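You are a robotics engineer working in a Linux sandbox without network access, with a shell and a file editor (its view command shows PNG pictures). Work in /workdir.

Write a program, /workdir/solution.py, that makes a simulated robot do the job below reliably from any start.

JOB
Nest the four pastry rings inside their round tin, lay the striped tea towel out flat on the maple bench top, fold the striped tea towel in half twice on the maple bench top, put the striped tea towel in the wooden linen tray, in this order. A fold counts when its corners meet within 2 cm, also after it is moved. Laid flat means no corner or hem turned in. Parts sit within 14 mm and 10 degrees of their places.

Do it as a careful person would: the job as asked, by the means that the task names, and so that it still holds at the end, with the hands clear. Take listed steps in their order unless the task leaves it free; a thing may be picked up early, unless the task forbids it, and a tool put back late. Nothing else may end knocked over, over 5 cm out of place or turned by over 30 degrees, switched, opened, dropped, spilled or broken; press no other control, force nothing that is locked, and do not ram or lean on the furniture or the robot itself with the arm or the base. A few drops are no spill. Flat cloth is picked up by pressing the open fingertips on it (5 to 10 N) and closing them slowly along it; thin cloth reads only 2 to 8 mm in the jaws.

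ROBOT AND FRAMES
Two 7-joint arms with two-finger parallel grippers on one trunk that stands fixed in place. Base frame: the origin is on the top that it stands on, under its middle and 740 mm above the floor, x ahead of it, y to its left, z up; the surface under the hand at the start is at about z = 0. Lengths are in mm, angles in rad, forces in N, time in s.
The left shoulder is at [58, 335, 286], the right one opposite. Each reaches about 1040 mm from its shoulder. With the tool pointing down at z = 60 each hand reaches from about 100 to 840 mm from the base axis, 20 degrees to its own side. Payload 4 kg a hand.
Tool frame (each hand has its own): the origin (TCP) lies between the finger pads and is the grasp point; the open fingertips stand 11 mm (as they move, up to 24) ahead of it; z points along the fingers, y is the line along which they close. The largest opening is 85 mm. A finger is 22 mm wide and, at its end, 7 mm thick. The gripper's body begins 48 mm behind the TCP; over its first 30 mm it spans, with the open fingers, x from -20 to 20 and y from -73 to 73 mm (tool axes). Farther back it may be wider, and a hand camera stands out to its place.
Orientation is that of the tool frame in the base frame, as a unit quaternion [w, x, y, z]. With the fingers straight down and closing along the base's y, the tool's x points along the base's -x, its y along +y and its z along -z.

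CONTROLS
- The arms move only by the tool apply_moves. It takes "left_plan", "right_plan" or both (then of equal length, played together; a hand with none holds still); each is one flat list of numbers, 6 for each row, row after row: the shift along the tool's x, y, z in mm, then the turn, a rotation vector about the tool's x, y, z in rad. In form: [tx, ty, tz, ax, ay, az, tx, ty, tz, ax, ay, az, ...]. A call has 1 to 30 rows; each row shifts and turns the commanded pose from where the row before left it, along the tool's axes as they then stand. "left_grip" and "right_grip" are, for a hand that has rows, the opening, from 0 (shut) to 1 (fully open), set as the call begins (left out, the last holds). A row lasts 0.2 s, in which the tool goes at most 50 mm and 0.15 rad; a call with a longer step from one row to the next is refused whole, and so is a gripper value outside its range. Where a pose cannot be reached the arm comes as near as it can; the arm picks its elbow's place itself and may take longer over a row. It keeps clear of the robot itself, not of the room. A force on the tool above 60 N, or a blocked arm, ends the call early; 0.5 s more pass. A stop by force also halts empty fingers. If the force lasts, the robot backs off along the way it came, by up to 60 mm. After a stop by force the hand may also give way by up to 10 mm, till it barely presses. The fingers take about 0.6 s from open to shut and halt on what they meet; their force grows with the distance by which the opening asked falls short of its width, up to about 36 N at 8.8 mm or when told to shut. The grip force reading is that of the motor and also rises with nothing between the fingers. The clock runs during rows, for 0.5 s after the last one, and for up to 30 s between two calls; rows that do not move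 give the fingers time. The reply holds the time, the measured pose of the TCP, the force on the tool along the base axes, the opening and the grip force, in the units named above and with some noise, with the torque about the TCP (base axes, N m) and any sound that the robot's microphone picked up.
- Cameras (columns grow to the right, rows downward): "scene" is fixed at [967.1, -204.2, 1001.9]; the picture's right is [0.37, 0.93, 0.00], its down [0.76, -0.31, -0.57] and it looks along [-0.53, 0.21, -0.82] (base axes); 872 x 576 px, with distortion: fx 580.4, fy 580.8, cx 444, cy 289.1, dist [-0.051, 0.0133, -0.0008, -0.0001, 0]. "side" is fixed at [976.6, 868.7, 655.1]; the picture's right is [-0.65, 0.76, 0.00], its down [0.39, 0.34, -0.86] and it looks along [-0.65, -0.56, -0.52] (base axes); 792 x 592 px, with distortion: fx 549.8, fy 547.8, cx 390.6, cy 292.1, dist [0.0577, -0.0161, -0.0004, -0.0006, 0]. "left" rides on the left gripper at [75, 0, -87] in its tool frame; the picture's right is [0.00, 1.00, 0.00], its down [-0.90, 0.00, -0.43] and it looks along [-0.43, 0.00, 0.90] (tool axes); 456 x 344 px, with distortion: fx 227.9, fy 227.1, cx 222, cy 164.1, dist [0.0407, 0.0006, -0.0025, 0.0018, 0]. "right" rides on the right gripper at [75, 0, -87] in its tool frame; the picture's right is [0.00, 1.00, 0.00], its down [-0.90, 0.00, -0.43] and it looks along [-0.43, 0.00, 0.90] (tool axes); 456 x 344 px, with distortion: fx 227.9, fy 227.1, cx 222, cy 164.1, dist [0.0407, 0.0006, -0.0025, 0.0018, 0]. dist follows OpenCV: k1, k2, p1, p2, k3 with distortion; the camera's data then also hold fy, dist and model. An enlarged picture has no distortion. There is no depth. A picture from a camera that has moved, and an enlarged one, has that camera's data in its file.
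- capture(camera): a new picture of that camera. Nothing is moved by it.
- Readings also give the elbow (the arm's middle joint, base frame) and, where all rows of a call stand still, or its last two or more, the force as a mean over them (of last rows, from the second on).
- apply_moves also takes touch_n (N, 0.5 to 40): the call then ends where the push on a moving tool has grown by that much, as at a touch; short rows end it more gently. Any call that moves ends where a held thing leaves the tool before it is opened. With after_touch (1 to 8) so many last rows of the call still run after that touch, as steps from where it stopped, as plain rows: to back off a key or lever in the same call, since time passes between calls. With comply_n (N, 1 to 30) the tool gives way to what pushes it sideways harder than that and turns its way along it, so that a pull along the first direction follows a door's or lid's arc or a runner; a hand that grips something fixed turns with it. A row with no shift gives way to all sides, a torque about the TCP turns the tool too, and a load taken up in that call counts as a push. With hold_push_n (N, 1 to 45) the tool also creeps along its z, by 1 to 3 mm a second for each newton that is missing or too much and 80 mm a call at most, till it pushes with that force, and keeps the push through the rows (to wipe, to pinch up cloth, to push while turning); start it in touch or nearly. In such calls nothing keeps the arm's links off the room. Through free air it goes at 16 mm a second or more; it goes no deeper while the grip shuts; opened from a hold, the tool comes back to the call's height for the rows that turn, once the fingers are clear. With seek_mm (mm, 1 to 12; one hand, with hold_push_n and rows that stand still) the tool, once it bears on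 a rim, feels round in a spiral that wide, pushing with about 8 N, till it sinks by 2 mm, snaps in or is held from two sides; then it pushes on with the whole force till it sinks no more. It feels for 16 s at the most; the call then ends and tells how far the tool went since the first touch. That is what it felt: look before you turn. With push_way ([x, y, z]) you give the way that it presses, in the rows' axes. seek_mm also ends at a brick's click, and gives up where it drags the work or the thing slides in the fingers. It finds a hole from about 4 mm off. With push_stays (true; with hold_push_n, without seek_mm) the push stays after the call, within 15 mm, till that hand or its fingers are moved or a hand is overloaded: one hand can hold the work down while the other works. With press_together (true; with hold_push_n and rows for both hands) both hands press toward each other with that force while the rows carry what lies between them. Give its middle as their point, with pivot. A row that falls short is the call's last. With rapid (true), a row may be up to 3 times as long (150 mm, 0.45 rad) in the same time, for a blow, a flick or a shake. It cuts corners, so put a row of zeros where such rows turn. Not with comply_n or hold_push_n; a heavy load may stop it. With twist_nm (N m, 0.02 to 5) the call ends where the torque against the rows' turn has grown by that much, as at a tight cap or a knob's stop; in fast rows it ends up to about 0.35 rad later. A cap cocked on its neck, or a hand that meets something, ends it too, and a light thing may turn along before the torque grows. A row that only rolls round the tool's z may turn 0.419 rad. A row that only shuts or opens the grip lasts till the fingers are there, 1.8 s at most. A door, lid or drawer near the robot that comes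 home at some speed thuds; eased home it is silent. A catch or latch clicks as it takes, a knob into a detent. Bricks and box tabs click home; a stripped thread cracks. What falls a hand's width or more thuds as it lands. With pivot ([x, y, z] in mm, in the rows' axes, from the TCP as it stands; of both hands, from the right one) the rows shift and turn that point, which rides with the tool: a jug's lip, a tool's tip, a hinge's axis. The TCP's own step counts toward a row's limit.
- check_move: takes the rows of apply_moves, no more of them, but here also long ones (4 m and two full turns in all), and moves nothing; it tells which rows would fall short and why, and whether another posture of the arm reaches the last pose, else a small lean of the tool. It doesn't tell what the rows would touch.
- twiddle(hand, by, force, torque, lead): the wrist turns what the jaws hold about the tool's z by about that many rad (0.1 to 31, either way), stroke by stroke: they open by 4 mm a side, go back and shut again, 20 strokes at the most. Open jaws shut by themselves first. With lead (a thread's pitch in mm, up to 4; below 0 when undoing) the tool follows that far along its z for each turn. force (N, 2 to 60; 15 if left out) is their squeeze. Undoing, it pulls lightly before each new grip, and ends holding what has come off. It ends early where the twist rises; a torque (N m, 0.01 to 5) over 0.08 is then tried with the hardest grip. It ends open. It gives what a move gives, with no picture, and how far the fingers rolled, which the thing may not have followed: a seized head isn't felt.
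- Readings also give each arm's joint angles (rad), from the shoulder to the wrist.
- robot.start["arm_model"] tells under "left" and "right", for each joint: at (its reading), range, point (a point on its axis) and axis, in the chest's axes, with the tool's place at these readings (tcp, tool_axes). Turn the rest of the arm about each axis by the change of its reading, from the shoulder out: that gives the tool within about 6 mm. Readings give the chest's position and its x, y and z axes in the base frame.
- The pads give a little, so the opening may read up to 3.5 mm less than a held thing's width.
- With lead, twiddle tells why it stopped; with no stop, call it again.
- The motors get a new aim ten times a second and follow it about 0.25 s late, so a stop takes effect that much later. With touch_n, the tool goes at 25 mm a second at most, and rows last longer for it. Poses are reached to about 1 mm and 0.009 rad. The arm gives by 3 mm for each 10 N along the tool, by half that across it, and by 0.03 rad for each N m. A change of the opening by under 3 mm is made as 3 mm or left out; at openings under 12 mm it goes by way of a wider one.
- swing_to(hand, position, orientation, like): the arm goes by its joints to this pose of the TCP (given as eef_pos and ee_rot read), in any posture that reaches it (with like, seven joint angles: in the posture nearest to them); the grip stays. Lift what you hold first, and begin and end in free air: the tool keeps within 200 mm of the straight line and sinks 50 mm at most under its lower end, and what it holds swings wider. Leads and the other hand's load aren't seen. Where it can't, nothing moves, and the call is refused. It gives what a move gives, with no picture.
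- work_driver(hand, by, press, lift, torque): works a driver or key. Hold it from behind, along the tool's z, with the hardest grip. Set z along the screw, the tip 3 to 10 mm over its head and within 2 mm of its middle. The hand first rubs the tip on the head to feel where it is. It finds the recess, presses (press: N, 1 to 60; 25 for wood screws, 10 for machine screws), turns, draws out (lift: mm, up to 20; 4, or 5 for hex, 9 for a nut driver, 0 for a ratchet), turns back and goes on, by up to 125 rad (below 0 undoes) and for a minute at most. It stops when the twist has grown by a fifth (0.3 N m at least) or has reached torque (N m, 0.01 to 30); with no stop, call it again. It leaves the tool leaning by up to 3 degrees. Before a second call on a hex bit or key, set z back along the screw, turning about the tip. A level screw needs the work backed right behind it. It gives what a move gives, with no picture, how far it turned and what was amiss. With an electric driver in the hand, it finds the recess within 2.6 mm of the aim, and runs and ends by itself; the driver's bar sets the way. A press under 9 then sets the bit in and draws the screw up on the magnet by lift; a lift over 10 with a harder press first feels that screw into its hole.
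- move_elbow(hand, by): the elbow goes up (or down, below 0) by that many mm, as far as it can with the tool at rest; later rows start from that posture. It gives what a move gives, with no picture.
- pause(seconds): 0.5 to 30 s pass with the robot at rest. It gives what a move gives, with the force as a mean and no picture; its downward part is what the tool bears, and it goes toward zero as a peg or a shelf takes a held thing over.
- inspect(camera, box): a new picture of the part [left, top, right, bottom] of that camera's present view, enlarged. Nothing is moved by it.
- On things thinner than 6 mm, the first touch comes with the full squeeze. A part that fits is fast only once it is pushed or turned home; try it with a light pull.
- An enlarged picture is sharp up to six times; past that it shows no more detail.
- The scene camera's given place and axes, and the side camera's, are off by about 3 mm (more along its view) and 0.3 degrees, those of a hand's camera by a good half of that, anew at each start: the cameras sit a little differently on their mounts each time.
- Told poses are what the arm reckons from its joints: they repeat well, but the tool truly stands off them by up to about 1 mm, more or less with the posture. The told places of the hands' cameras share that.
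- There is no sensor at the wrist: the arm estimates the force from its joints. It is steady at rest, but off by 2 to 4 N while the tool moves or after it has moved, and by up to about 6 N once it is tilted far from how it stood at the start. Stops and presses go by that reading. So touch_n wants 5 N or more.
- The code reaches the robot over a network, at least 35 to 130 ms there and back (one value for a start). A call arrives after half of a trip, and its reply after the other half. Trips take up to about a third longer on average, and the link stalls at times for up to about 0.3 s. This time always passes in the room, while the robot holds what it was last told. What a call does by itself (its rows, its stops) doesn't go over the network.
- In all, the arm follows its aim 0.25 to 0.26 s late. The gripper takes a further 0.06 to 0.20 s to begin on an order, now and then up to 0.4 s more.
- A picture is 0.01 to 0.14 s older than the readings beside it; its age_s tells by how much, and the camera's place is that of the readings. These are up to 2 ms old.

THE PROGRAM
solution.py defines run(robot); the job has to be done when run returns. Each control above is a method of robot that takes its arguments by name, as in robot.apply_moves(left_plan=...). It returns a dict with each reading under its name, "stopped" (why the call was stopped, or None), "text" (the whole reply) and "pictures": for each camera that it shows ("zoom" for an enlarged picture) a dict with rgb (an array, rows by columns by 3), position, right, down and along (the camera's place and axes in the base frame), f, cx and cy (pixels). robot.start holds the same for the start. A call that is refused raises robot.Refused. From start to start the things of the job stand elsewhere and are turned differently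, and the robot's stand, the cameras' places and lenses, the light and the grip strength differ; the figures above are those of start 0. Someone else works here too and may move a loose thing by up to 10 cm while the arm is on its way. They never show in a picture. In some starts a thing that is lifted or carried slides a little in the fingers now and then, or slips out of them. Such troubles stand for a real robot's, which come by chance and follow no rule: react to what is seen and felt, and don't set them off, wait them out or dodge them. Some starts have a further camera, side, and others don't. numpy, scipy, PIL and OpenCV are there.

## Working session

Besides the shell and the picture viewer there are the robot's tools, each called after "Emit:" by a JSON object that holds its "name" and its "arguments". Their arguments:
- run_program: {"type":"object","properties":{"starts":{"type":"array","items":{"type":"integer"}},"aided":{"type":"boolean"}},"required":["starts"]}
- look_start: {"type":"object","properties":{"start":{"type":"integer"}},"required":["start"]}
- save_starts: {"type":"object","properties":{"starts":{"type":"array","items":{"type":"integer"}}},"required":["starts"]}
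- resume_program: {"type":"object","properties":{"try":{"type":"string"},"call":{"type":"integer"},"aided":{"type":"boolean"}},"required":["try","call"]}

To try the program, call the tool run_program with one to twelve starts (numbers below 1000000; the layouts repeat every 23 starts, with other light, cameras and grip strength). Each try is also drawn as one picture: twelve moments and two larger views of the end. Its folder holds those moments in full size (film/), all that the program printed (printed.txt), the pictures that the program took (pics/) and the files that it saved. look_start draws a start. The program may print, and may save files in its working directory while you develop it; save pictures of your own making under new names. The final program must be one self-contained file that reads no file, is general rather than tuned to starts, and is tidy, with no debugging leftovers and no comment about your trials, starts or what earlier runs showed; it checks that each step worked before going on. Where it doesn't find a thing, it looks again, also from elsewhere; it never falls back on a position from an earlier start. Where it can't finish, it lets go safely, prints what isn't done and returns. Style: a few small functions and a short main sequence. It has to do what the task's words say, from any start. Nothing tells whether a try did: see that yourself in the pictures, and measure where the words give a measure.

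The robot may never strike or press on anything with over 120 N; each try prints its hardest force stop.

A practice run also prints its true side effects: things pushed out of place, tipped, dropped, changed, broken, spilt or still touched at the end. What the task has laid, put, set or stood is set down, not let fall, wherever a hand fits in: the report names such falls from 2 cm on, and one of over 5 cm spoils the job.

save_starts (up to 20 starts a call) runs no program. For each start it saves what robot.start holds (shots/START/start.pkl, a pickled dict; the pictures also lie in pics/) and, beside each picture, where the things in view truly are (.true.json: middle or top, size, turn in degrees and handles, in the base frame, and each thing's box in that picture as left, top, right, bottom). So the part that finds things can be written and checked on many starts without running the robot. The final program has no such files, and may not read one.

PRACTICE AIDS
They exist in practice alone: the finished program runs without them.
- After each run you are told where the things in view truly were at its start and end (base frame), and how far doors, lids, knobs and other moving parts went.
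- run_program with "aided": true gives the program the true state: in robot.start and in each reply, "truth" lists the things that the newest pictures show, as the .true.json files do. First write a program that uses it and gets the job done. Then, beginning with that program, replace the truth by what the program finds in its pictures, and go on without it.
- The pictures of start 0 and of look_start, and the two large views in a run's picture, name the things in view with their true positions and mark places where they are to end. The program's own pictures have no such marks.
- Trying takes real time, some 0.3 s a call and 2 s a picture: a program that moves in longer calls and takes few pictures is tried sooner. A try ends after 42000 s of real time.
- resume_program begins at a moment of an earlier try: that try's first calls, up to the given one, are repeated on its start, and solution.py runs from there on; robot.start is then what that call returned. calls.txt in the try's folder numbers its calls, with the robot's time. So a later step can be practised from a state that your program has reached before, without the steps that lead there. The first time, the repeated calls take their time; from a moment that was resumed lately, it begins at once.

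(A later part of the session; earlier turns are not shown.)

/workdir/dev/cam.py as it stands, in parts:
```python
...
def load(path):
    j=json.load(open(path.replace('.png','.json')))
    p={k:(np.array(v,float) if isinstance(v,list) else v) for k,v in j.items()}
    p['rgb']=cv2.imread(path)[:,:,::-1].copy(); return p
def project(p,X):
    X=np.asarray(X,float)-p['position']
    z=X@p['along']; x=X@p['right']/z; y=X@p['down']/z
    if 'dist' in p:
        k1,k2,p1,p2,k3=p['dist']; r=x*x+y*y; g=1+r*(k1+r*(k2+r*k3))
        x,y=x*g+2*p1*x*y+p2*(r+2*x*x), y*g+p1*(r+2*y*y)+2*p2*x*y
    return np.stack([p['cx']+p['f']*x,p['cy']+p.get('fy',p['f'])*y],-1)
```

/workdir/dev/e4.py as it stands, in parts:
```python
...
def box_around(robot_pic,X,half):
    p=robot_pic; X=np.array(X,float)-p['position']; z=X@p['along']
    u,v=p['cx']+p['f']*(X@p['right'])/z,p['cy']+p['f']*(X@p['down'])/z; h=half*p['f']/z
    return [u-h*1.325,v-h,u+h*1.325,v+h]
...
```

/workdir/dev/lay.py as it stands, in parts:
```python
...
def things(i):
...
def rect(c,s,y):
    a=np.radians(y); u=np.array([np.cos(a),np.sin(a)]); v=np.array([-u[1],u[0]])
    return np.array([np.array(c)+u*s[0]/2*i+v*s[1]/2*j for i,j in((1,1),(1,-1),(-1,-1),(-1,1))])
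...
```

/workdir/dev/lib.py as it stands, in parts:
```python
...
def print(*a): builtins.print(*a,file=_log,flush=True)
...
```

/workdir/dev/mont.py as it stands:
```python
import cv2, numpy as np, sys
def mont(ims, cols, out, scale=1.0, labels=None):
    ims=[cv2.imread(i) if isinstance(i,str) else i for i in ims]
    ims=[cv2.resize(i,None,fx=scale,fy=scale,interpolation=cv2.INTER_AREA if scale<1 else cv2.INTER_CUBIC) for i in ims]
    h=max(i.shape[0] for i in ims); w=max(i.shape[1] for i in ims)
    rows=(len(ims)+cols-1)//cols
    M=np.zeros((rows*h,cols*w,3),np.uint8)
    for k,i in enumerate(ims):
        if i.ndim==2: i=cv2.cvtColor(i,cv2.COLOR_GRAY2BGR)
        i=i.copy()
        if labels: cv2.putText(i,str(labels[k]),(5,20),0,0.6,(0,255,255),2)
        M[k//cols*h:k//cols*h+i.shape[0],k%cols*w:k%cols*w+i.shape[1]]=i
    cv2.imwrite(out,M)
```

View /workdir/v/a.jpg

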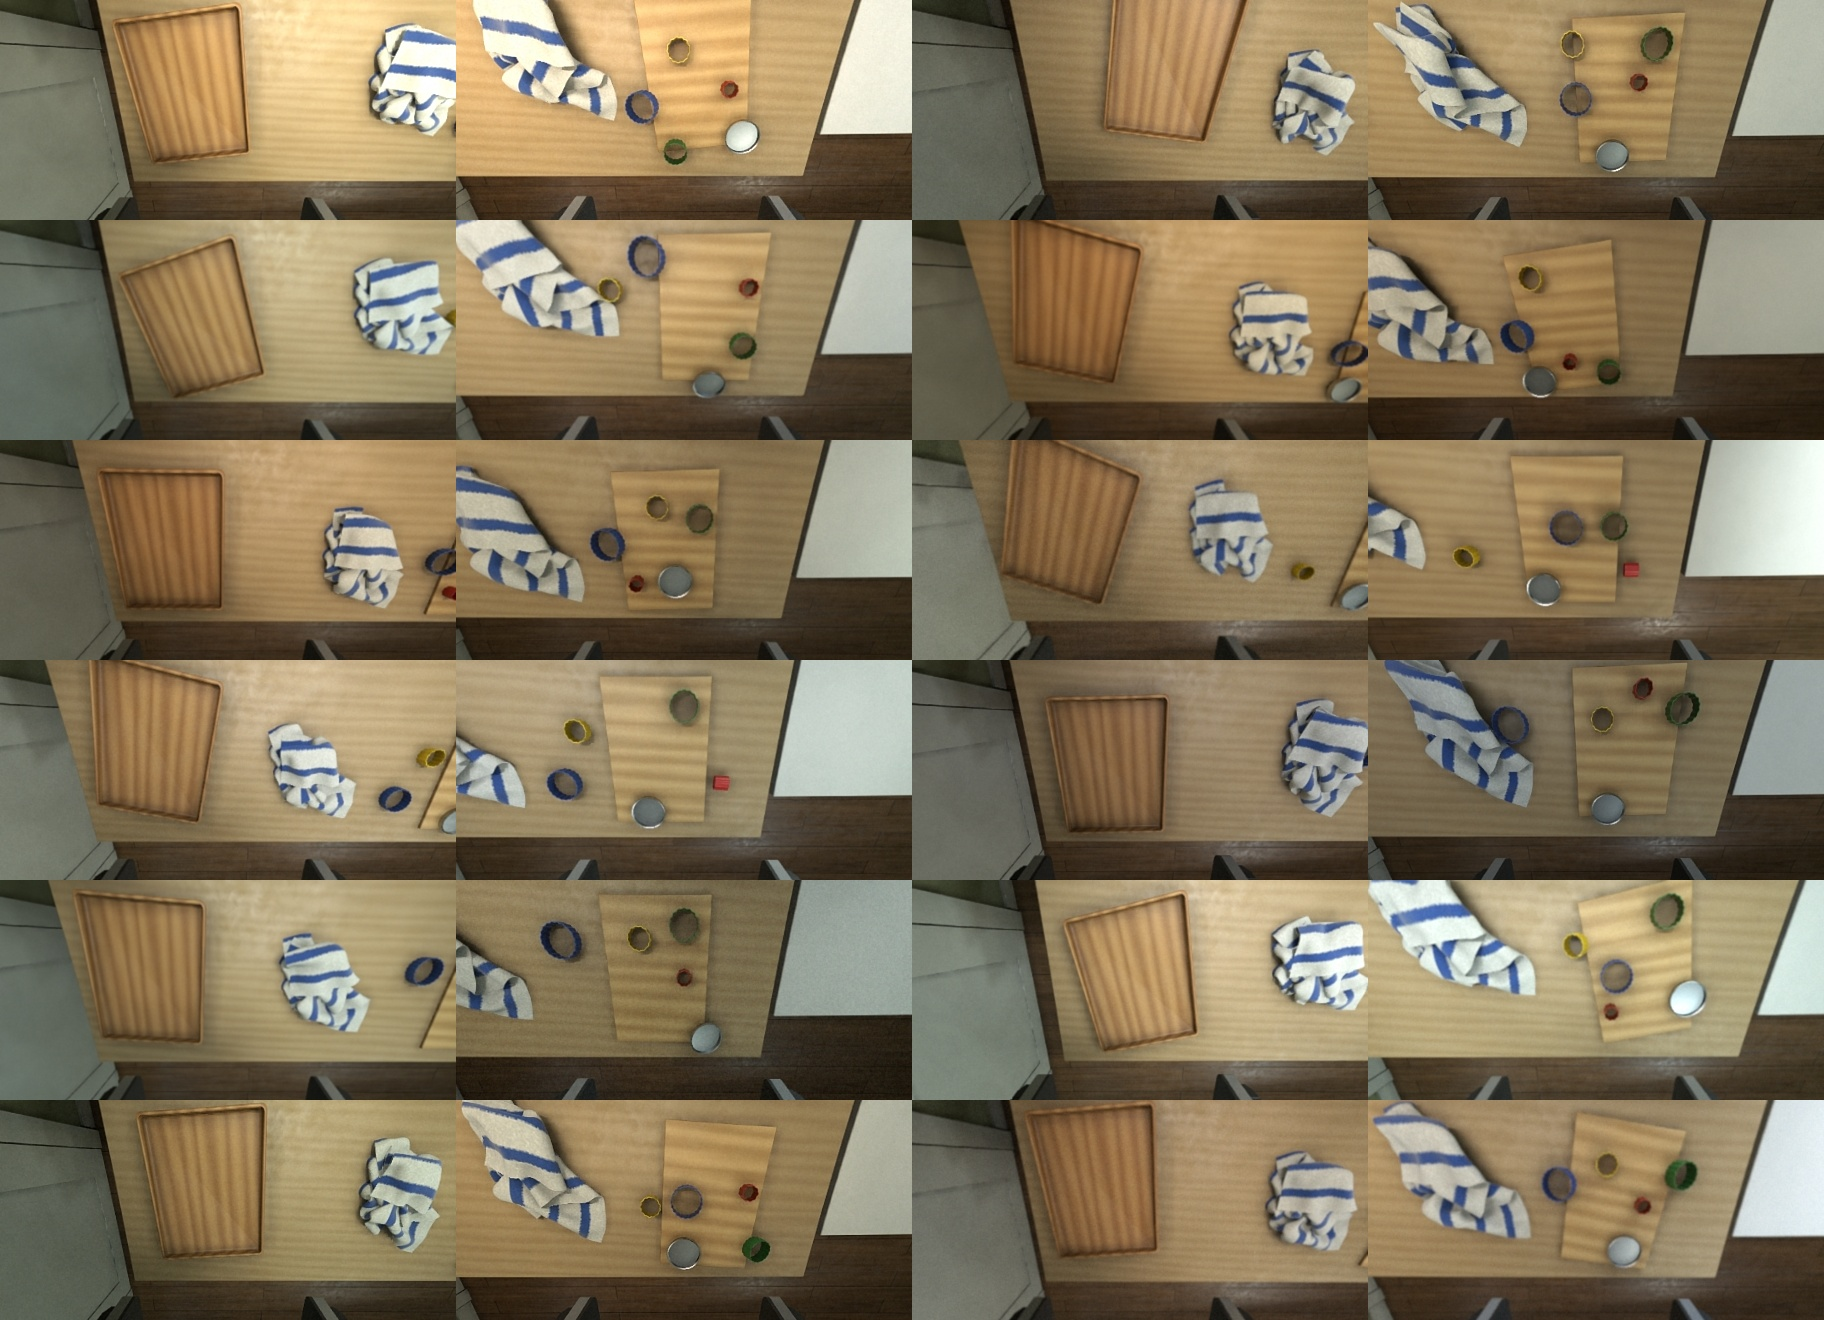

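View /workdir/v/b.jpg

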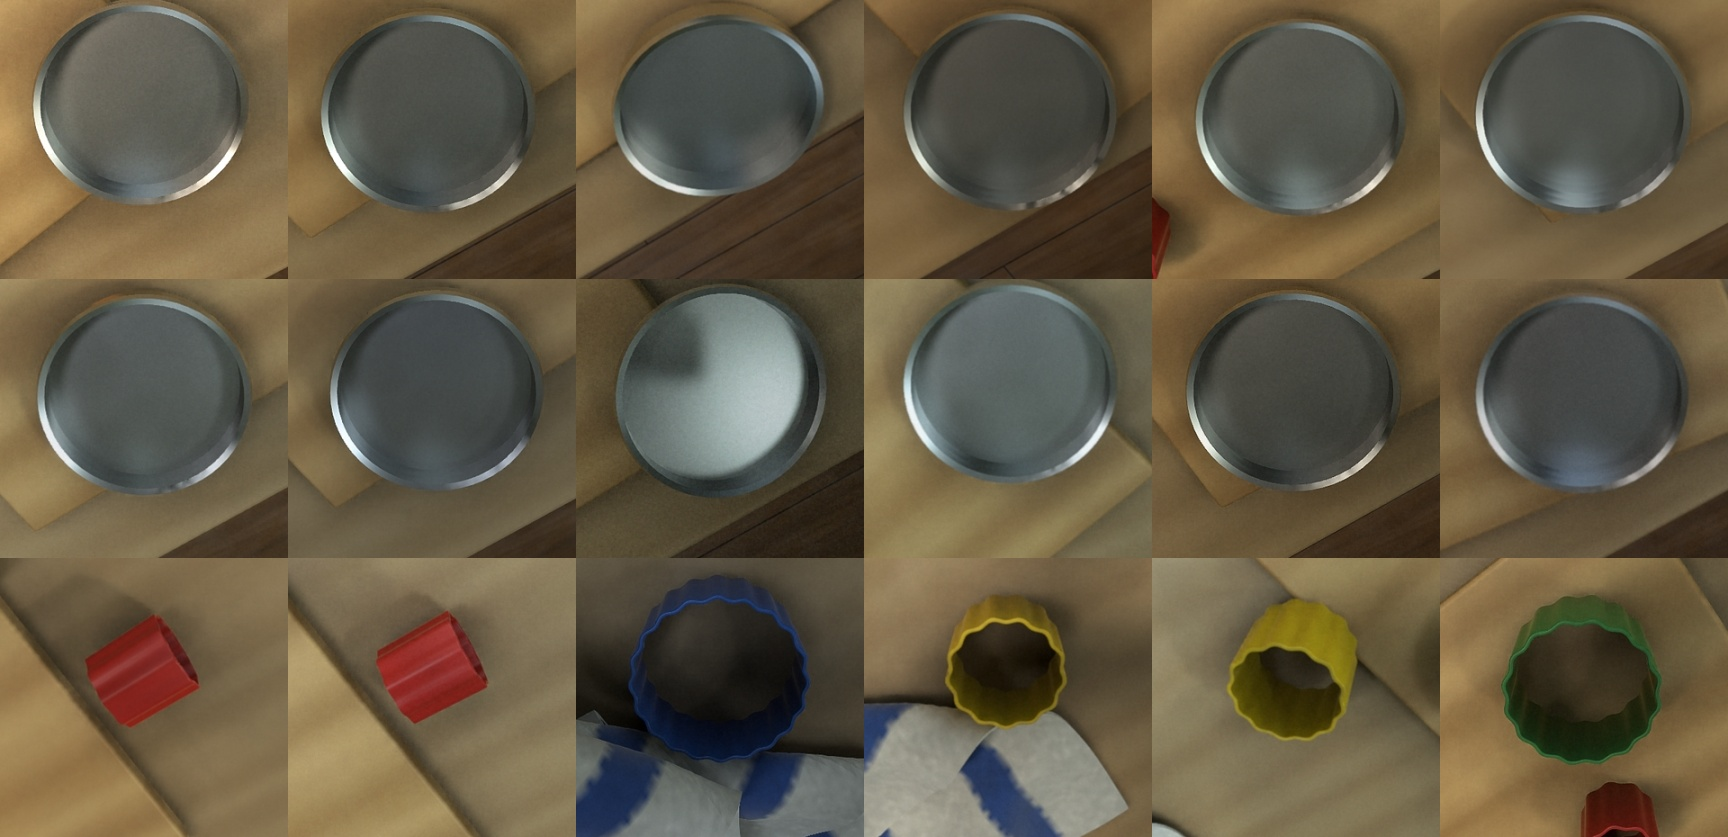

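```bash
cd /workdir/dev; python3 - <<'E'
from mont import *; from cam import *; import pickle
S=[0,1,2,3,5,7,11,14,15,16,18,22]
D={s:pickle.load(open(f'../runs/007_start{s}/data.pkl','rb')) for s in S}
def chroma(rgb):
    L=np.log(cv2.GaussianBlur(rgb.astype(np.float32),(0,0),0.8)+6)
    return np.stack([L[...,0]-L[...,1],L[...,1]-L[...,2]],-1)
ims=[]
for s in S:
    p=D[s]['survey_left']; c=chroma(p['rgb'])
    g=np.array([(x,y,0) for x in range(270,560,10) for y in range(100,600,10)],float)
    u=project(p,g).astype(int); u=u[(u[:,0]>=0)&(u[:,0]<456)&(u[:,1]>=0)]
    w=np.median(c[u[:,1],u[:,0]],0); print(s,w.round(2))
    P=np.zeros((400,400,3),np.uint8)
    for k in range(-10,11):
        cv2.line(P,(int(150+k*0.2*160),0),(int(150+k*0.2*160),400),(90,90,90) if k==0 else (35,35,35)); cv2.line(P,(0,int(200-k*0.2*130)),(400,int(200-k*0.2*130)),(90,90,90) if k==0 else (35,35,35))
    for k in('zoom_left','tin','red','yellow','green','blue'):
        q=D[s][k]['rgb']; c=chroma(q)[::2,::2].reshape(-1,2)-w; col=q[::2,::2].reshape(-1,3)
        x=np.clip(150+c[:,0]*160,0,399).astype(int); y=np.clip(200-c[:,1]*130,0,399).astype(int)
        P[y,x]=np.clip(col[:,::-1]*1.5,0,255)
    ims.append(P)
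mont(ims,4,'../v/a.jpg',0.9,S)
E
```

```text
0 [0.2  0.38]
1 [0.17 0.36]
2 [0.16 0.34]
3 [0.2  0.38]
5 [0.17 0.36]
7 [0.17 0.34]
11 [0.11 0.27]
14 [0.11 0.26]
15 [0.13 0.34]
16 [0.08 0.27]
18 [0.18 0.38]
22 [0.16 0.3 ]
```

View /workdir/v/a.jpg

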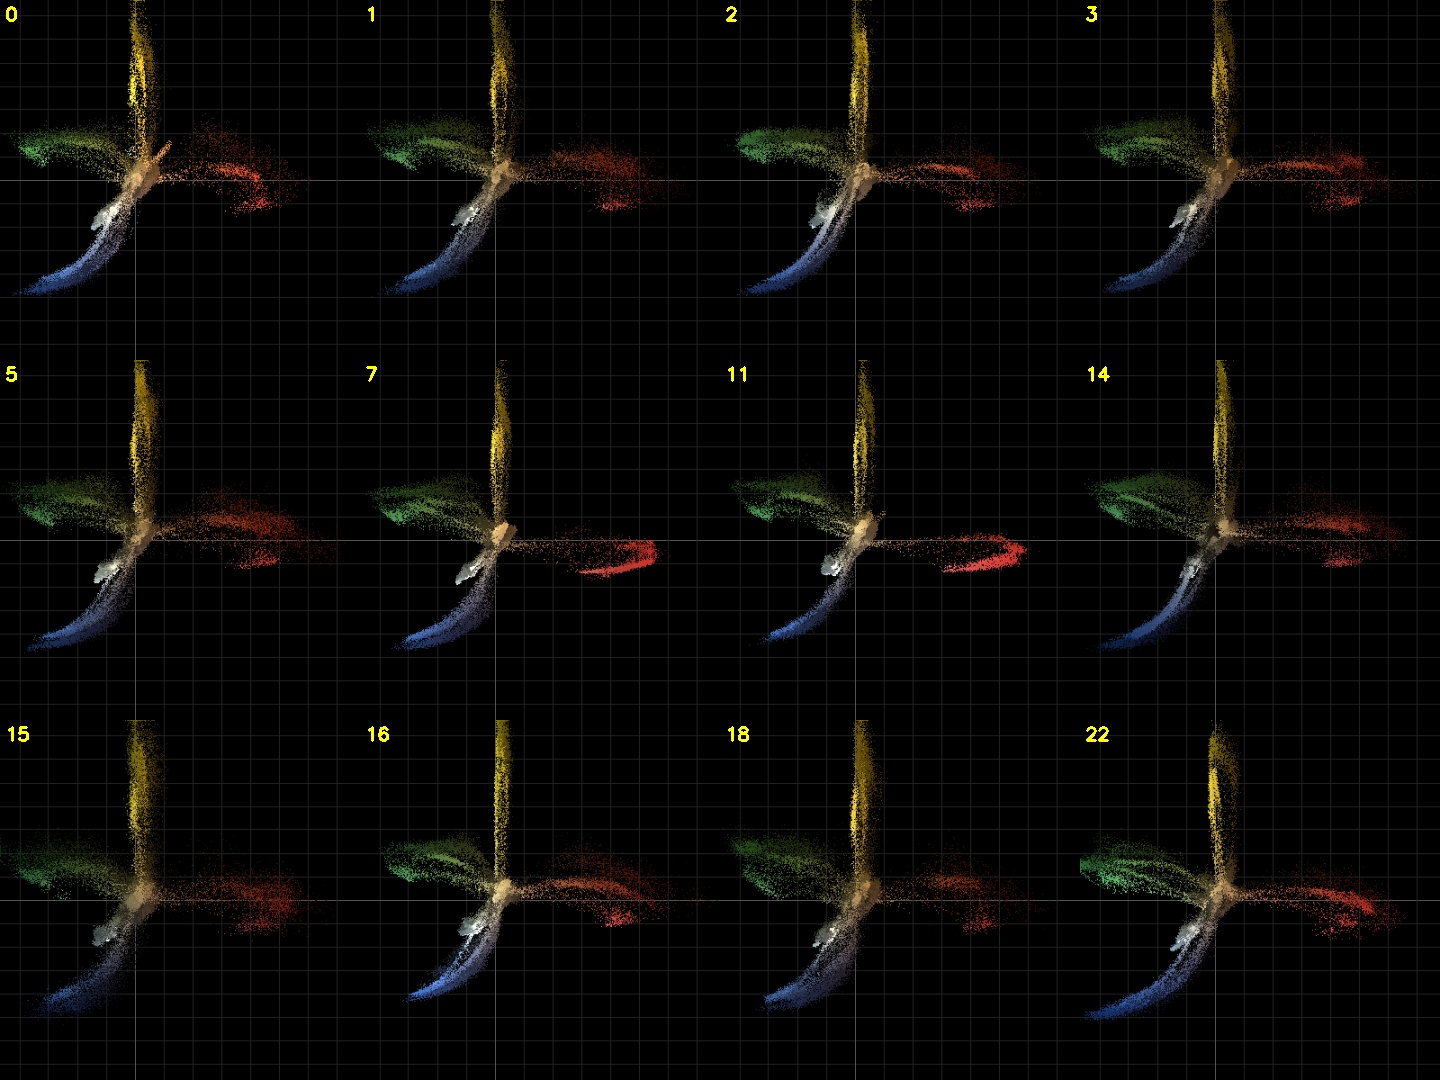

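```bash
mkdir -p /workdir/src; cd /workdir/src; cat > 10_head.py <<'E'
"""Nest four pastry rings in their tin, then spread a tea towel, fold it twice and lay it in the tray.

Lengths are in mm and angles in rad, in the robot's base frame.
"""
from collections import namedtuple
from itertools import product

import cv2
import numpy as np
from scipy import ndimage
from scipy.optimize import least_squares
from scipy.spatial import cKDTree
from scipy.spatial.transform import Rotation

RINGS = {"red": 30, "yellow": 40, "green": 50, "blue": 60}  # diameters, in the order of nesting
RING_HEIGHT = 28
TIN_DIAMETER, TIN_HEIGHT, TIN_FLOOR = 72, 14, 2.5
BOARD_SIZE, BOARD_HEIGHT = (270, 190), 10
TRAY_SIZE, TRAY_HEIGHT, TRAY_FLOOR = (320, 260), 30, 6
TOWEL_LONG, TOWEL_SHORT = 450, 300
BENCH_FRONT = 577
HANDS = ("left", "right")
UP = np.array([0.0, 0.0, 1.0])

Pose = namedtuple("Pose", "at axes")
Round = namedtuple("Round", "at axis")  # a ring's middle, or the middle of the tin's rim
Rect = namedtuple("Rect", "at angle size")  # size[0] lies along the angle


class Trouble(Exception):
    """A step did not go as it should."""


# ---------------------------------------------------------------- geometry

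def norm(v):
    return np.linalg.norm(v, axis=-1)


def unit(v):
    return np.asarray(v, float) / max(norm(v), 1e-9)


def heading(angle):
    return np.array([np.cos(angle), np.sin(angle)])


def bearing(v):
    return np.arctan2(v[1], v[0])


def across(v):
    return np.array([-v[1], v[0]])


def at_height(xy, z):
    xy = np.asarray(xy, float)[..., :2]
    return np.concatenate([xy, np.full(xy.shape[:-1] + (1,), float(z))], -1)


def turned(vector):
    return Rotation.from_rotvec(vector).as_matrix()


def turn_onto(a, b):
    """The smallest rotation that takes direction a to direction b."""
    normal = np.cross(a, b)
    return turned(unit(normal) * np.arctan2(norm(normal), a @ b))


def tilt(axis):
    return np.arccos(min(abs(axis[2]), 1.0))


def downward(yaw=0.0, pitch=0.0):
    """Tool axes with the fingers down; at yaw 0 they close along y, with the camera toward the robot."""
    return turned(UP * yaw) @ np.diag([-1.0, 1.0, -1.0]) @ turned([0, pitch, 0])


def circle(centre, axis, radius, count=60):
    angles = np.arange(count) * 2 * np.pi / count
    return centre + radius * at_height(heading(angles).T, 0) @ turn_onto(UP, axis).T


def rect_axes(rect):
    return np.array([heading(rect.angle), across(heading(rect.angle))])


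def rect_corners(rect):
    signs = np.array([[1, 1], [-1, 1], [-1, -1], [1, -1]])
    return rect.at + (signs * rect.size / 2) @ rect_axes(rect)


def rect_outline(rect, count=30):
    corners = rect_corners(rect)
    return np.linspace(corners, np.roll(corners, -1, 0), count, endpoint=False).reshape(-1, 2)


def outside_by(rect, points):
    """How far points lie outside a rectangle; below 0 inside it."""
    beyond = np.abs((np.asarray(points)[..., :2] - rect.at) @ rect_axes(rect).T) - np.array(rect.size) / 2
    return norm(np.maximum(beyond, 0)) + np.minimum(beyond.max(-1), 0)


E
cat > 20_vision.py <<'E'
# ---------------------------------------------------------------- pictures

def project(picture, points):
    rays = np.asarray(points, float) - picture["position"]
    depth = np.maximum(rays @ picture["along"], 1.0)
    x, y = rays @ picture["right"] / depth, rays @ picture["down"] / depth
    if "dist" in picture:
        k1, k2, p1, p2, k3 = picture["dist"]
        r = np.minimum(x * x + y * y, 2.0)
        gain = 1 + r * (k1 + r * (k2 + r * k3))
        x, y = x * gain + 2 * p1 * x * y + p2 * (r + 2 * x * x), y * gain + p1 * (r + 2 * y * y) + 2 * p2 * x * y
    return np.stack([picture["cx"] + picture["f"] * x, picture["cy"] + picture.get("fy", picture["f"]) * y], -1)


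def sample(image, pixels, beyond=0.0):
    return ndimage.map_coordinates(image.astype(np.float32, copy=False), [pixels[..., 1], pixels[..., 0]],
                                   order=1, cval=beyond)


def disc(radius):
    size = 2 * int(round(radius)) + 1
    return cv2.getStructuringElement(cv2.MORPH_ELLIPSE, (size, size))


def morph(mask, operation, radius):
    return cv2.morphologyEx(mask.astype(np.uint8), operation, disc(radius)) > 0


def largest(mask):
    labels, count = ndimage.label(mask)
    return labels == 1 + np.argmax(np.bincount(labels.ravel())[1:]) if count else mask


def edge_distance(mask):
    """Signed distance in pixels from a mask's edge; below 0 inside it."""
    out, inside = (cv2.distanceTransform(m.astype(np.uint8), cv2.DIST_L2, 5) for m in (~mask, mask))
    return np.where(mask, 0.5 - inside, out - 0.5).clip(-1e3, 1e3)


def tints(rgb, wood):
    """Brightness, red against green and green against blue, as logarithms relative to the bench's wood."""
    logs = np.log(cv2.GaussianBlur(rgb.astype(np.float32), (0, 0), 0.8) / wood + 0.04)
    return logs.mean(-1), logs[..., 0] - logs[..., 1], logs[..., 1] - logs[..., 2]


def colours(rgb, wood):
    _, red, yellow = tints(rgb, wood)
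    masks = {"red": red > 0.35,
             "yellow": (yellow > 0.45) & (np.abs(red) < 0.25),
             "green": (red < -0.27) & (yellow > -0.08),
             "blue": yellow < -0.55}
    painted = np.any(list(masks.values()), 0)
    masks["grey"] = (red + yellow < -0.28) & ~painted
    masks["thing"] = masks["grey"] | painted
    return masks


class Plan:
    """What pictures show of a level plane, seen from straight above: rows run along x, columns along y."""

    def __init__(self, pictures, low, high, z=0.0, step=2.0):
        self.low, self.step = np.array(low, float), step
        self.points = np.stack(np.meshgrid(*(np.arange(a, b, step) for a, b in zip(low, high)), indexing="ij"), -1)
        self.rgb = np.ones(self.points.shape[:2] + (3,), np.float32)
        self.seen = np.zeros(self.points.shape[:2], bool)
        for picture in pictures:
            pixels = project(picture, at_height(self.points, z)).astype(np.float32)
            fresh = (sample(picture["clear"], pixels) > 0.99) & ~self.seen
            rgb = cv2.remap(picture["rgb"], pixels, None, cv2.INTER_LINEAR) / picture["wood"]
            self.rgb[fresh] = rgb[fresh]
            self.seen |= fresh
        self.masks = colours(self.rgb, 1.0)

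    def read(self, image, points, beyond=0.0):
        return sample(image, (np.asarray(points)[..., :2] - self.low)[..., ::-1] / self.step, beyond)

    def peak(self, score):
        return self.points[np.unravel_index(np.argmax(score), score.shape)]

    def morph(self, mask, operation, radius):
        return morph(mask, operation, radius / self.step)


def fit_rect(plan, feature, size, near, far):
    """The rectangle along whose outline the feature falls most from `near` inside to `far` outside."""
    def bands(at, angle):
        return [rect_outline(Rect(at, angle, np.add(size, 2 * grow)), 80) for grow in (-near, far)]

    reach = int(norm(size) / 2 / plan.step) + 10
    found = []
    for angle in np.radians(np.arange(-90, 90, 2)):
        kernel = np.zeros((2 * reach + 1,) * 2, np.float32)
        for band, sign in zip(bands(np.zeros(2), angle), (1, -1)):
            np.add.at(kernel, tuple(np.round(band / plan.step + reach).astype(int).T), sign / len(band))
        score = cv2.filter2D(feature, -1, kernel, borderType=cv2.BORDER_CONSTANT)
        found.append((score.max(), angle, plan.peak(score)))
    score, angle, at = max(found, key=lambda f: f[0])
    return Rect(at, angle, size), score


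E
cd ../dev; cat > off.py <<'E'
import glob,pickle,sys
exec(''.join(open(f).read() for f in sorted(glob.glob('/workdir/src/[1-8]*.py'))))
from mont import mont
def prep(p,wood=None):
    if wood is None:
        g=np.array([(x,y,0) for x in range(270,560,10) for y in range(-400,600,10)],float)
        u=project(p,g).astype(int); u=u[(u[:,0]>=0)&(u[:,0]<456)&(u[:,1]>=0)&(u[:,1]<190)]
        wood=np.median(p['rgb'][u[:,1],u[:,0]],0).astype(np.float32)
    p['wood']=wood; p['clear']=np.ones(p['rgb'].shape[:2],np.float32)
    if 'dist' in p and p['rgb'].shape[1]==456: p['clear'][192:]=0
    return p
E
python3 - <<'E'
from off import *
S=[0,1,2,7,14,15]
D={s:pickle.load(open(f'../runs/007_start{s}/data.pkl','rb')) for s in S}
ims=[]
g=lambda a,k:np.clip(128+a*k,0,255).astype(np.uint8)
for s in S:
    P=Plan([prep(D[s]['survey_left'])],(230,220),(600,700),10); l,a,b=tints(P.rgb,1.)
    ims+=[g(l,250),g(a+b,500)]
    P=Plan([prep(D[s]['survey_right'])],(100,-560),(600,60),30); l,a,b=tints(P.rgb,1.)
    ims+=[g(l,250),g(a,1000),g(b,1000)]
mont(ims,5,'../v/a.jpg',1)
E
```

```text
(no output)
```

View /workdir/v/a.jpg

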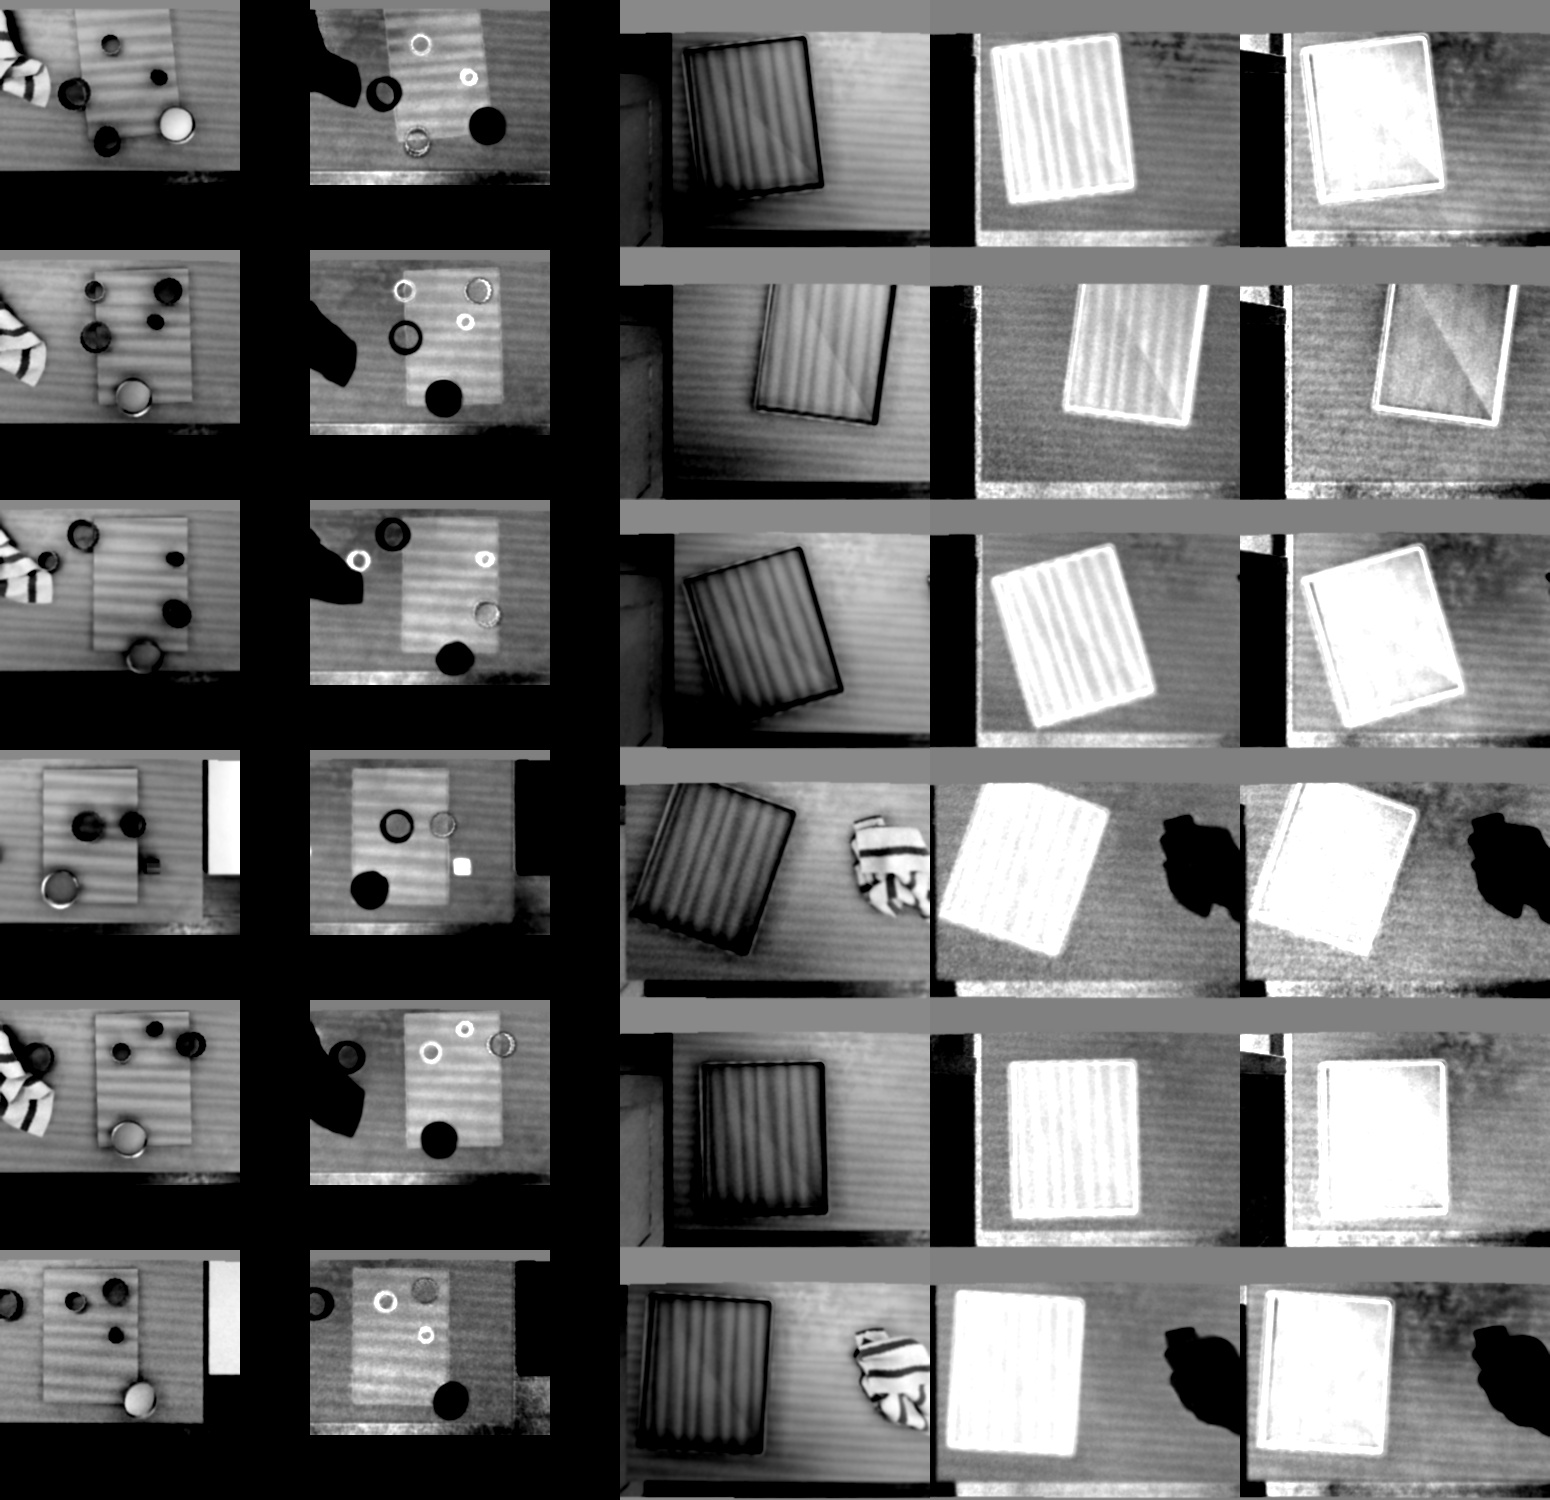

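```bash
cd /workdir/src; cat > 25_finders.py <<'E'
def find_wooden(plan, tint, size, contrast):
    """A wooden rectangle on the bench, told from it by a tint that is higher by about `contrast`."""
    wood = plan.seen & ~plan.morph(plan.masks["thing"], cv2.MORPH_DILATE, 4) & (plan.points[..., 0] < BENCH_FRONT)
    feature = np.where(wood, np.clip(tint / contrast, -0.5, 1.5) - 0.5, 0).astype(np.float32)
    rect, score = fit_rect(plan, feature, size, 4, 5)
    return rect if score > 0.3 else None


def find_board(pictures):
    plan = Plan(pictures, (120, 100), (620, 800), BOARD_HEIGHT)
    _, red, yellow = tints(plan.rgb, 1.0)
    return find_wooden(plan, red + yellow, BOARD_SIZE, 0.12)


def find_tray(pictures):
    plan = Plan(pictures, (40, -620), (620, 160), TRAY_HEIGHT)
    return find_wooden(plan, tints(plan.rgb, 1.0)[1], TRAY_SIZE, 0.1)


def find_tin(plan):
    """The middle of the one round patch of the tin's size that has grey in it and wood around it."""
    def share(mask, inner, outer):
        span = np.arange(-outer, outer + 1, plan.step)
        radius = np.hypot(*np.meshgrid(span, span))
        kernel = ((radius >= inner) & (radius <= outer)).astype(np.float32)
        return cv2.filter2D(mask.astype(np.float32), -1, kernel / kernel.sum(), borderType=cv2.BORDER_CONSTANT)

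    thing, grey = plan.masks["thing"], plan.masks["grey"]
    score = (share(thing, 0, 34) + np.minimum(share(grey, 0, 36), 0.2) - share(grey, 42, 50)
             - 0.3 * share(thing, 38, 46))
    return plan.peak(score) if score.max() > 0.75 else None


def towel_mask(plan, tin=None):
    """The largest patch of white and blue on the bench."""
    cloth = (plan.masks["grey"] | plan.masks["blue"]) & plan.seen
    if tin is not None:
        cloth &= norm(plan.points - tin[:2]) > TIN_DIAMETER / 2 + 10
    labels, count = ndimage.label(plan.morph(cloth, cv2.MORPH_OPEN, 4))
    if not count:
        return np.zeros_like(cloth)
    blue, white = (ndimage.sum(plan.masks[c], labels, range(1, count + 1)) for c in ("blue", "grey"))
    body = labels == 1 + np.argmax(np.minimum(3 * blue, white))
    return ndimage.binary_fill_holes(cloth & plan.morph(body, cv2.MORPH_DILATE, 6))


def find_ring(plan, colour, towel):
    """The rough middle of a ring; the towel's stripes don't count as the blue one."""
    mask = plan.masks[colour] & plan.seen & (plan.points[..., 0] < BENCH_FRONT + 20)
    if colour == "blue":
        white = plan.morph(plan.masks["grey"] & towel, cv2.MORPH_OPEN, 4)
        mask &= ~plan.morph(white, cv2.MORPH_DILATE, 14)
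    radius = RINGS[colour] / 2
    amount = cv2.filter2D(mask.astype(np.float32), -1, disc((radius + 8) / plan.step).astype(np.float32))
    if amount.max() * plan.step ** 2 < 5 * radius:
        return None
    near = plan.points[mask & (norm(plan.points - plan.peak(amount)) < radius + 14)]
    return np.array(cv2.minEnclosingCircle(near.astype(np.float32))[0])


def ring_edges(picture, ring, diameter):
    """The points of a ring's two rims and sides that bound its silhouette in a picture."""
    to_camera = picture["position"] - ring.at
    axis = ring.axis if ring.axis @ to_camera > 0 else -ring.axis
    ends = [ring.at + side * axis * RING_HEIGHT / 2 for side in (1, -1)]
    near, far = (circle(end, axis, diameter / 2 - 0.4) for end in ends)
    facing = np.sum((near - ends[0]) * (picture["position"] - near), -1) > 0
    edges = [near[~facing], far[facing]]
    edges += [np.linspace(near[i], far[i], 8) for i in np.flatnonzero(facing != np.roll(facing, 1))]
    holes = [circle(end, axis, diameter / 2 - 1.8) for end in ends]
    for rim, end in zip(holes, ends[::-1]):
        rays = rim - picture["position"]
        through = picture["position"] + rays * (((end - picture["position"]) @ axis) / (rays @ axis))[:, None]
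        edges.append(rim[norm(through - end) < diameter / 2 - 1.8])
    return np.concatenate(edges)


def fit_round(views, guess, edges_of, stiffness=0.3):
    """Move a round thing until its edges lie on those of the masks; also gives the share of them that do."""
    fields = [(picture, edge_distance(mask)) for picture, mask in views]
    found, share = guess, 0.0
    for softness in (4.0, 1.5, 0.6, 0.6):
        start, sides = found, turn_onto(UP, found.axis)[:, :2]
        edges = [edges_of(picture, start) for picture, _ in fields]
        edges = [e[sample(picture["clear"], project(picture, e)) > 0.99] for e, (picture, _) in zip(edges, fields)]
        if min(map(len, edges)) < 12:
            return guess, 0.0

        def misses(p):
            turn = turned(sides @ p[3:] / 20)
            return np.concatenate([
                sample(field, project(picture, start.at + p[:3] + (e - start.at) @ turn.T), 30.0)
                * norm(start.at - picture["position"]) / picture["f"] for e, (picture, field) in zip(edges, fields)])

        p = least_squares(lambda p: np.append(misses(p + 0), stiffness * p), np.full(5, 1e-3), loss="cauchy",
                          f_scale=softness, x_scale=1.0, jac="3-point", diff_step=None, max_nfev=25).x
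        found = Round(start.at + p[:3], turned(sides @ p[3:] / 20) @ start.axis)
        share = np.mean(np.abs(misses(p)) < 1.2)
    return Round(found.at, found.axis * np.sign(found.axis[2] + 1e-9)), share


def fit_ring(pictures, colour, guesses):
    views = [(picture, colours(picture["rgb"], picture["wood"])[colour]) for picture in pictures]
    fits = [fit_round(views, guess, lambda picture, ring: ring_edges(picture, ring, RINGS[colour]))
            for guess in guesses]
    ring, share = max(fits, key=lambda fit: fit[1])
    return ring if share > 0.6 else None


def fit_tin(pictures, guess):
    views = [(picture, ndimage.binary_fill_holes(morph(colours(picture["rgb"], picture["wood"])["thing"],
                                                       cv2.MORPH_CLOSE, 2))) for picture in pictures]
    tin, share = fit_round(views, guess, lambda _, tin: circle(tin.at, tin.axis, TIN_DIAMETER / 2, 90))
    return tin if share > 0.6 else None


def ring_guesses(xy):
    """A ring standing or lying at about this place."""
    axes = [UP] + [at_height(heading(a), 0) for a in np.arange(4) * np.pi / 4]
    return [Round(at_height(xy, 20), axis) for axis in axes]


E
cd ../dev; cat > t1.py <<'E'
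from off import *
import time, lay
S=[0,1,2,3,5,7,11,14,15,16,18,22]
for s in S:
    D=pickle.load(open(f'../runs/007_start{s}/data.pkl','rb')); T=D['truth']; o=lay.things(s)
    L,R=prep(D['survey_left']),prep(D['survey_right']); t0=time.time()
    b=find_board([L]); t=find_tray([R])
    out=f"{s} board {np.round(b.at-o['board'][0])} {np.degrees(b.angle)-o['board'][2]+90:.0f} tray {np.round(t.at-o['tray'][0])} {np.degrees(t.angle)-o['tray'][2]+90:.0f}"
    P=Plan([L],(200,-100),(620,800),24,1.5); tin=find_tin(P); tw=towel_mask(P,tin)
    tt=T['shallow round tin']; f=fit_tin([prep(D['tin'],L['wood'])],Round(at_height(tin,24),UP))
    out+=f" tin {np.round(tin-tt['centre'][:2])}"+(f" {np.round(f.at-7*f.axis-tt['centre'],1)} t{np.degrees(tilt(f.axis)):.0f}/{tt['tilt']}" if f else 'None')+'\n   '
    for c in RINGS:
        tt=T[c+' pastry ring']; xy=find_ring(P,c,tw); f=fit_ring([prep(D[c],L['wood'])],c,ring_guesses(xy))
        out+=f" {c[0]} {np.round(xy-tt['centre'][:2])}"+(f"{np.round(f.at-tt['centre'],1)} t{np.degrees(tilt(f.axis)):.0f}/{tt['tilt']}" if f else 'None')
    print(out.replace('. ',' ').replace('.]',']'),'%.1f'%(time.time()-t0))
E
python3 t1.py
```

```text
Traceback (most recent call last):
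  File "/workdir/dev/t1.py", line 13, in <module>
    tt=T[c+' pastry ring']; xy=find_ring(P,c,tw); f=fit_ring([prep(D[c],L['wood'])],c,ring_guesses(xy))
                                                                                      ~~~~~~~~~~~~^^^^
  File "<string>", line 324, in ring_guesses
  File "<string>", line 57, in at_height
IndexError: too many indices for array: array is 0-dimensional, but 1 were indexed
```

```bash
cd /workdir/dev; python3 - <<'E'
from off import *
S=[0,1,2,3,5,7,11,14,15,16,18,22]
ims=[]
for s in S[:6]:
    D=pickle.load(open(f'../runs/007_start{s}/data.pkl','rb'))
    L=prep(D['survey_left']); P=Plan([L],(200,150),(620,700),24,1.5)
    im=np.clip(P.rgb*L['wood'],0,255).astype(np.uint8)[:,:,::-1].copy()
    for c,col in dict(red=(0,0,255),yellow=(0,255,255),green=(0,255,0),blue=(255,0,0),grey=(255,255,255)).items(): im[P.masks[c]]=col
    ims.append(im)
mont(ims,3,'../v/a.jpg',1)
E
```

```text
(no output)
```

View /workdir/v/a.jpg

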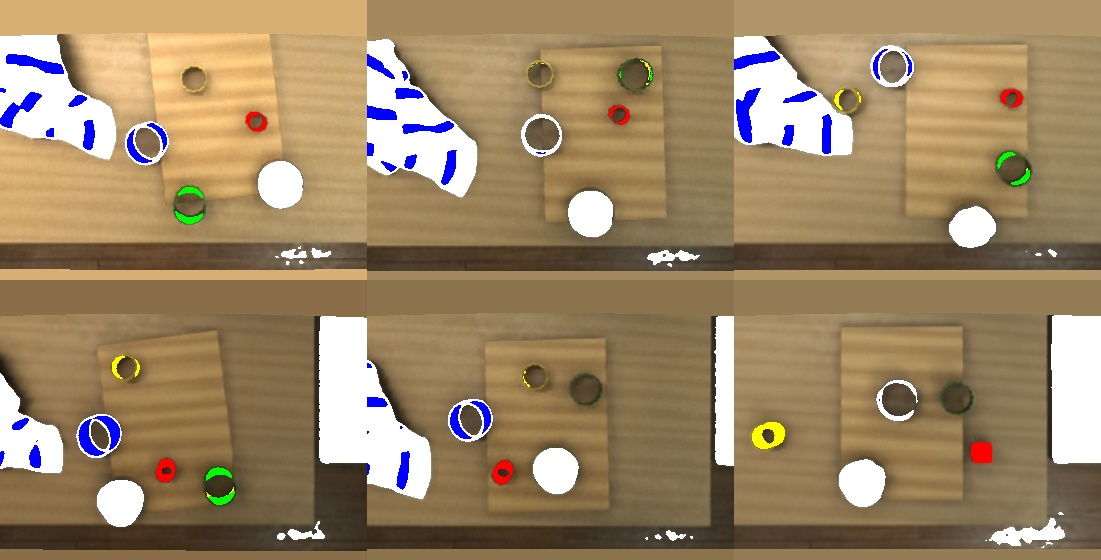

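```bash
cd /workdir/dev; sed -i 's/xy=find_ring(P,c,tw);/xy=np.array(tt["centre"][:2])+np.random.randn(2)*5;/' t1.py; sed -i 's/ {np.round(xy-tt\[.centre.\]\[:2\])}"+/ "+/' t1.py; python3 t1.py
```

```text
0 board [26  0] 0 tray [-3 -4] -1 tin [-3 -2] [-0.6 -1.1 -5.4] t1/0
    r [-0.3 -1.4 -6.9] t1/0 y [-1.3 -0.2 -4.1] t2/0 g [-0.9 -0.3 -4.3] t2/0 b [-1  -0  -4.4] t13/14 2.7
1 board [ 3 -4] 0 tray [-6 -4] 0 tin [ 2 -3] [ 2.6 -2  -5.8] t1/0
    r [ 3.3 -2.7 -8.8] t1/0 y [ 2.3 -1.8 -4.5] t0/0 g [ 2.5 -1.4 -4.6] t2/0 b [  9   -6  -37.5] t90/0 2.6
2 board [-2 -2] 0 tray [ 0 -1] -1 tin [-2 -0] [-0   0.3 -6.3] t16/14
    r [ 1.5 -0.8 -9 ] t2/0 y [  4.7  -3.6 -16.2] t68/0 g [ 0.9 -0  -5.7] t2/0 b [ 0.4  0.3 -5.1] t12/13 2.6
3 board [-1  1] -1 tray [ 0 -2] 1 tin [0 2] [ 2.5  0.2 -5.9] t1/0
    r [ 3.7  0.3 -7.9] t1/0 y [-0.5  2.3 10 ] t33/0 g [ 1.9  0.4 -4.5] t1/0 b [  7.7  -4.7 -11.5] t90/18 2.5
5 board [4 0] 1 tray [-5 -4] 0 tin [2 0] [ 5.6 -2.5 -9 ] t1/0
    r [  6.7  -3.7 -11.3] t2/0 y [ 4.9 -2.7 -8.4] t2/0 g [ 5.1 -2.2 -8.9] t2/0 b [ 5.9 -1.2 -8 ] t11/12 2.5
7 board [2 0] 0 tray [-3  0] 1 tin [ 0 -0] [ 1.6 -1.6 -5.3] t1/0
    r [ 1.5 -1.4 -4 ] t89/90 y [ 2  -1.7 -5.8] t1/0 g [ 1.4 -1.6 -3.9] t1/0 b [ 1.8 -1.9 -4.8] t2/0 2.5
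11 board [0 2] 0 tray [-1 -4] -1 tin [-1  1] [ 3.2 -2.5 -7.1] t1/0
    r [ 1.8 -2.7 -5.8] t68/90 y [ 3.2 -1.7 -6.5] t1/0 g [ 3.6 -2.4 -6.2] t3/0 b [ 2.9 -2.4 -6.2] t2/0 2.5
14 board [ 2 -1] 1 tray [-3 -3] 1 tin [0 0] [ 4.6 -0.3 -7.8] t1/0
    r [  4.7  -1.8 -10 ] t2/0 y [ 4  -0  -6.7] t2/0 g [ 3.7 -0.2 -5.8] t1/0 b [ 3.1 -2.7 -1.6] t31/0 2.5
15 board [2 0] -2 tray [-2  4] 0 tin [0 2] [ 2  -0.3 -3.7] t16/16
    r [ 2.8 -1.1 -6.3] t2/0 y [ 2.5 -0.2 -3.9] t2/0 g [ 2.1 -0.1 -3 ] t1/0 b [ 1.9 -0.3 -3.6] t3/0 2.4
16 board [-1 -3] -1 tray [-4 -6] 0 tin [-2 -2] [ 0.8 -0.4 -6.5] t0/0
    r [ 1.8 -1.3 -8 ] t0/0 y [ 0.4 -0.5 -4.7] t20/18 g [  7.3  -5.3 -16.7] t82/0 b [  8.2  -3.8 -35.1] t88/0 2.5
18 board [-1 -4] 0 tray [-1  1] 1 tin [-2 -2] [ 1.3 -1.7 -6.8] t1/0
    r [  9.3  -6.2 -23.2] t70/0 y [ 1.7 -1.2 -5.9] t1/0 g [ 1.5 -0.3 -4.3] t18/19 b [ 1.9 -0.8 -5.7] t3/0 2.4
22 board [ 2 -6] -1 tray [ 0 -4] 0 tin [-0 -2] [ 2.6 -2.9 -7.5] t1/0
    r [ 3.7 -3.5 -8.9] t1/0 y [ 2.5 -2.6 -6.3] t2/0 g [ 2.3 -1.3 -4.9] t19/19 b [ 1.9 -2.1 -5.5] t13/14 2.3
```

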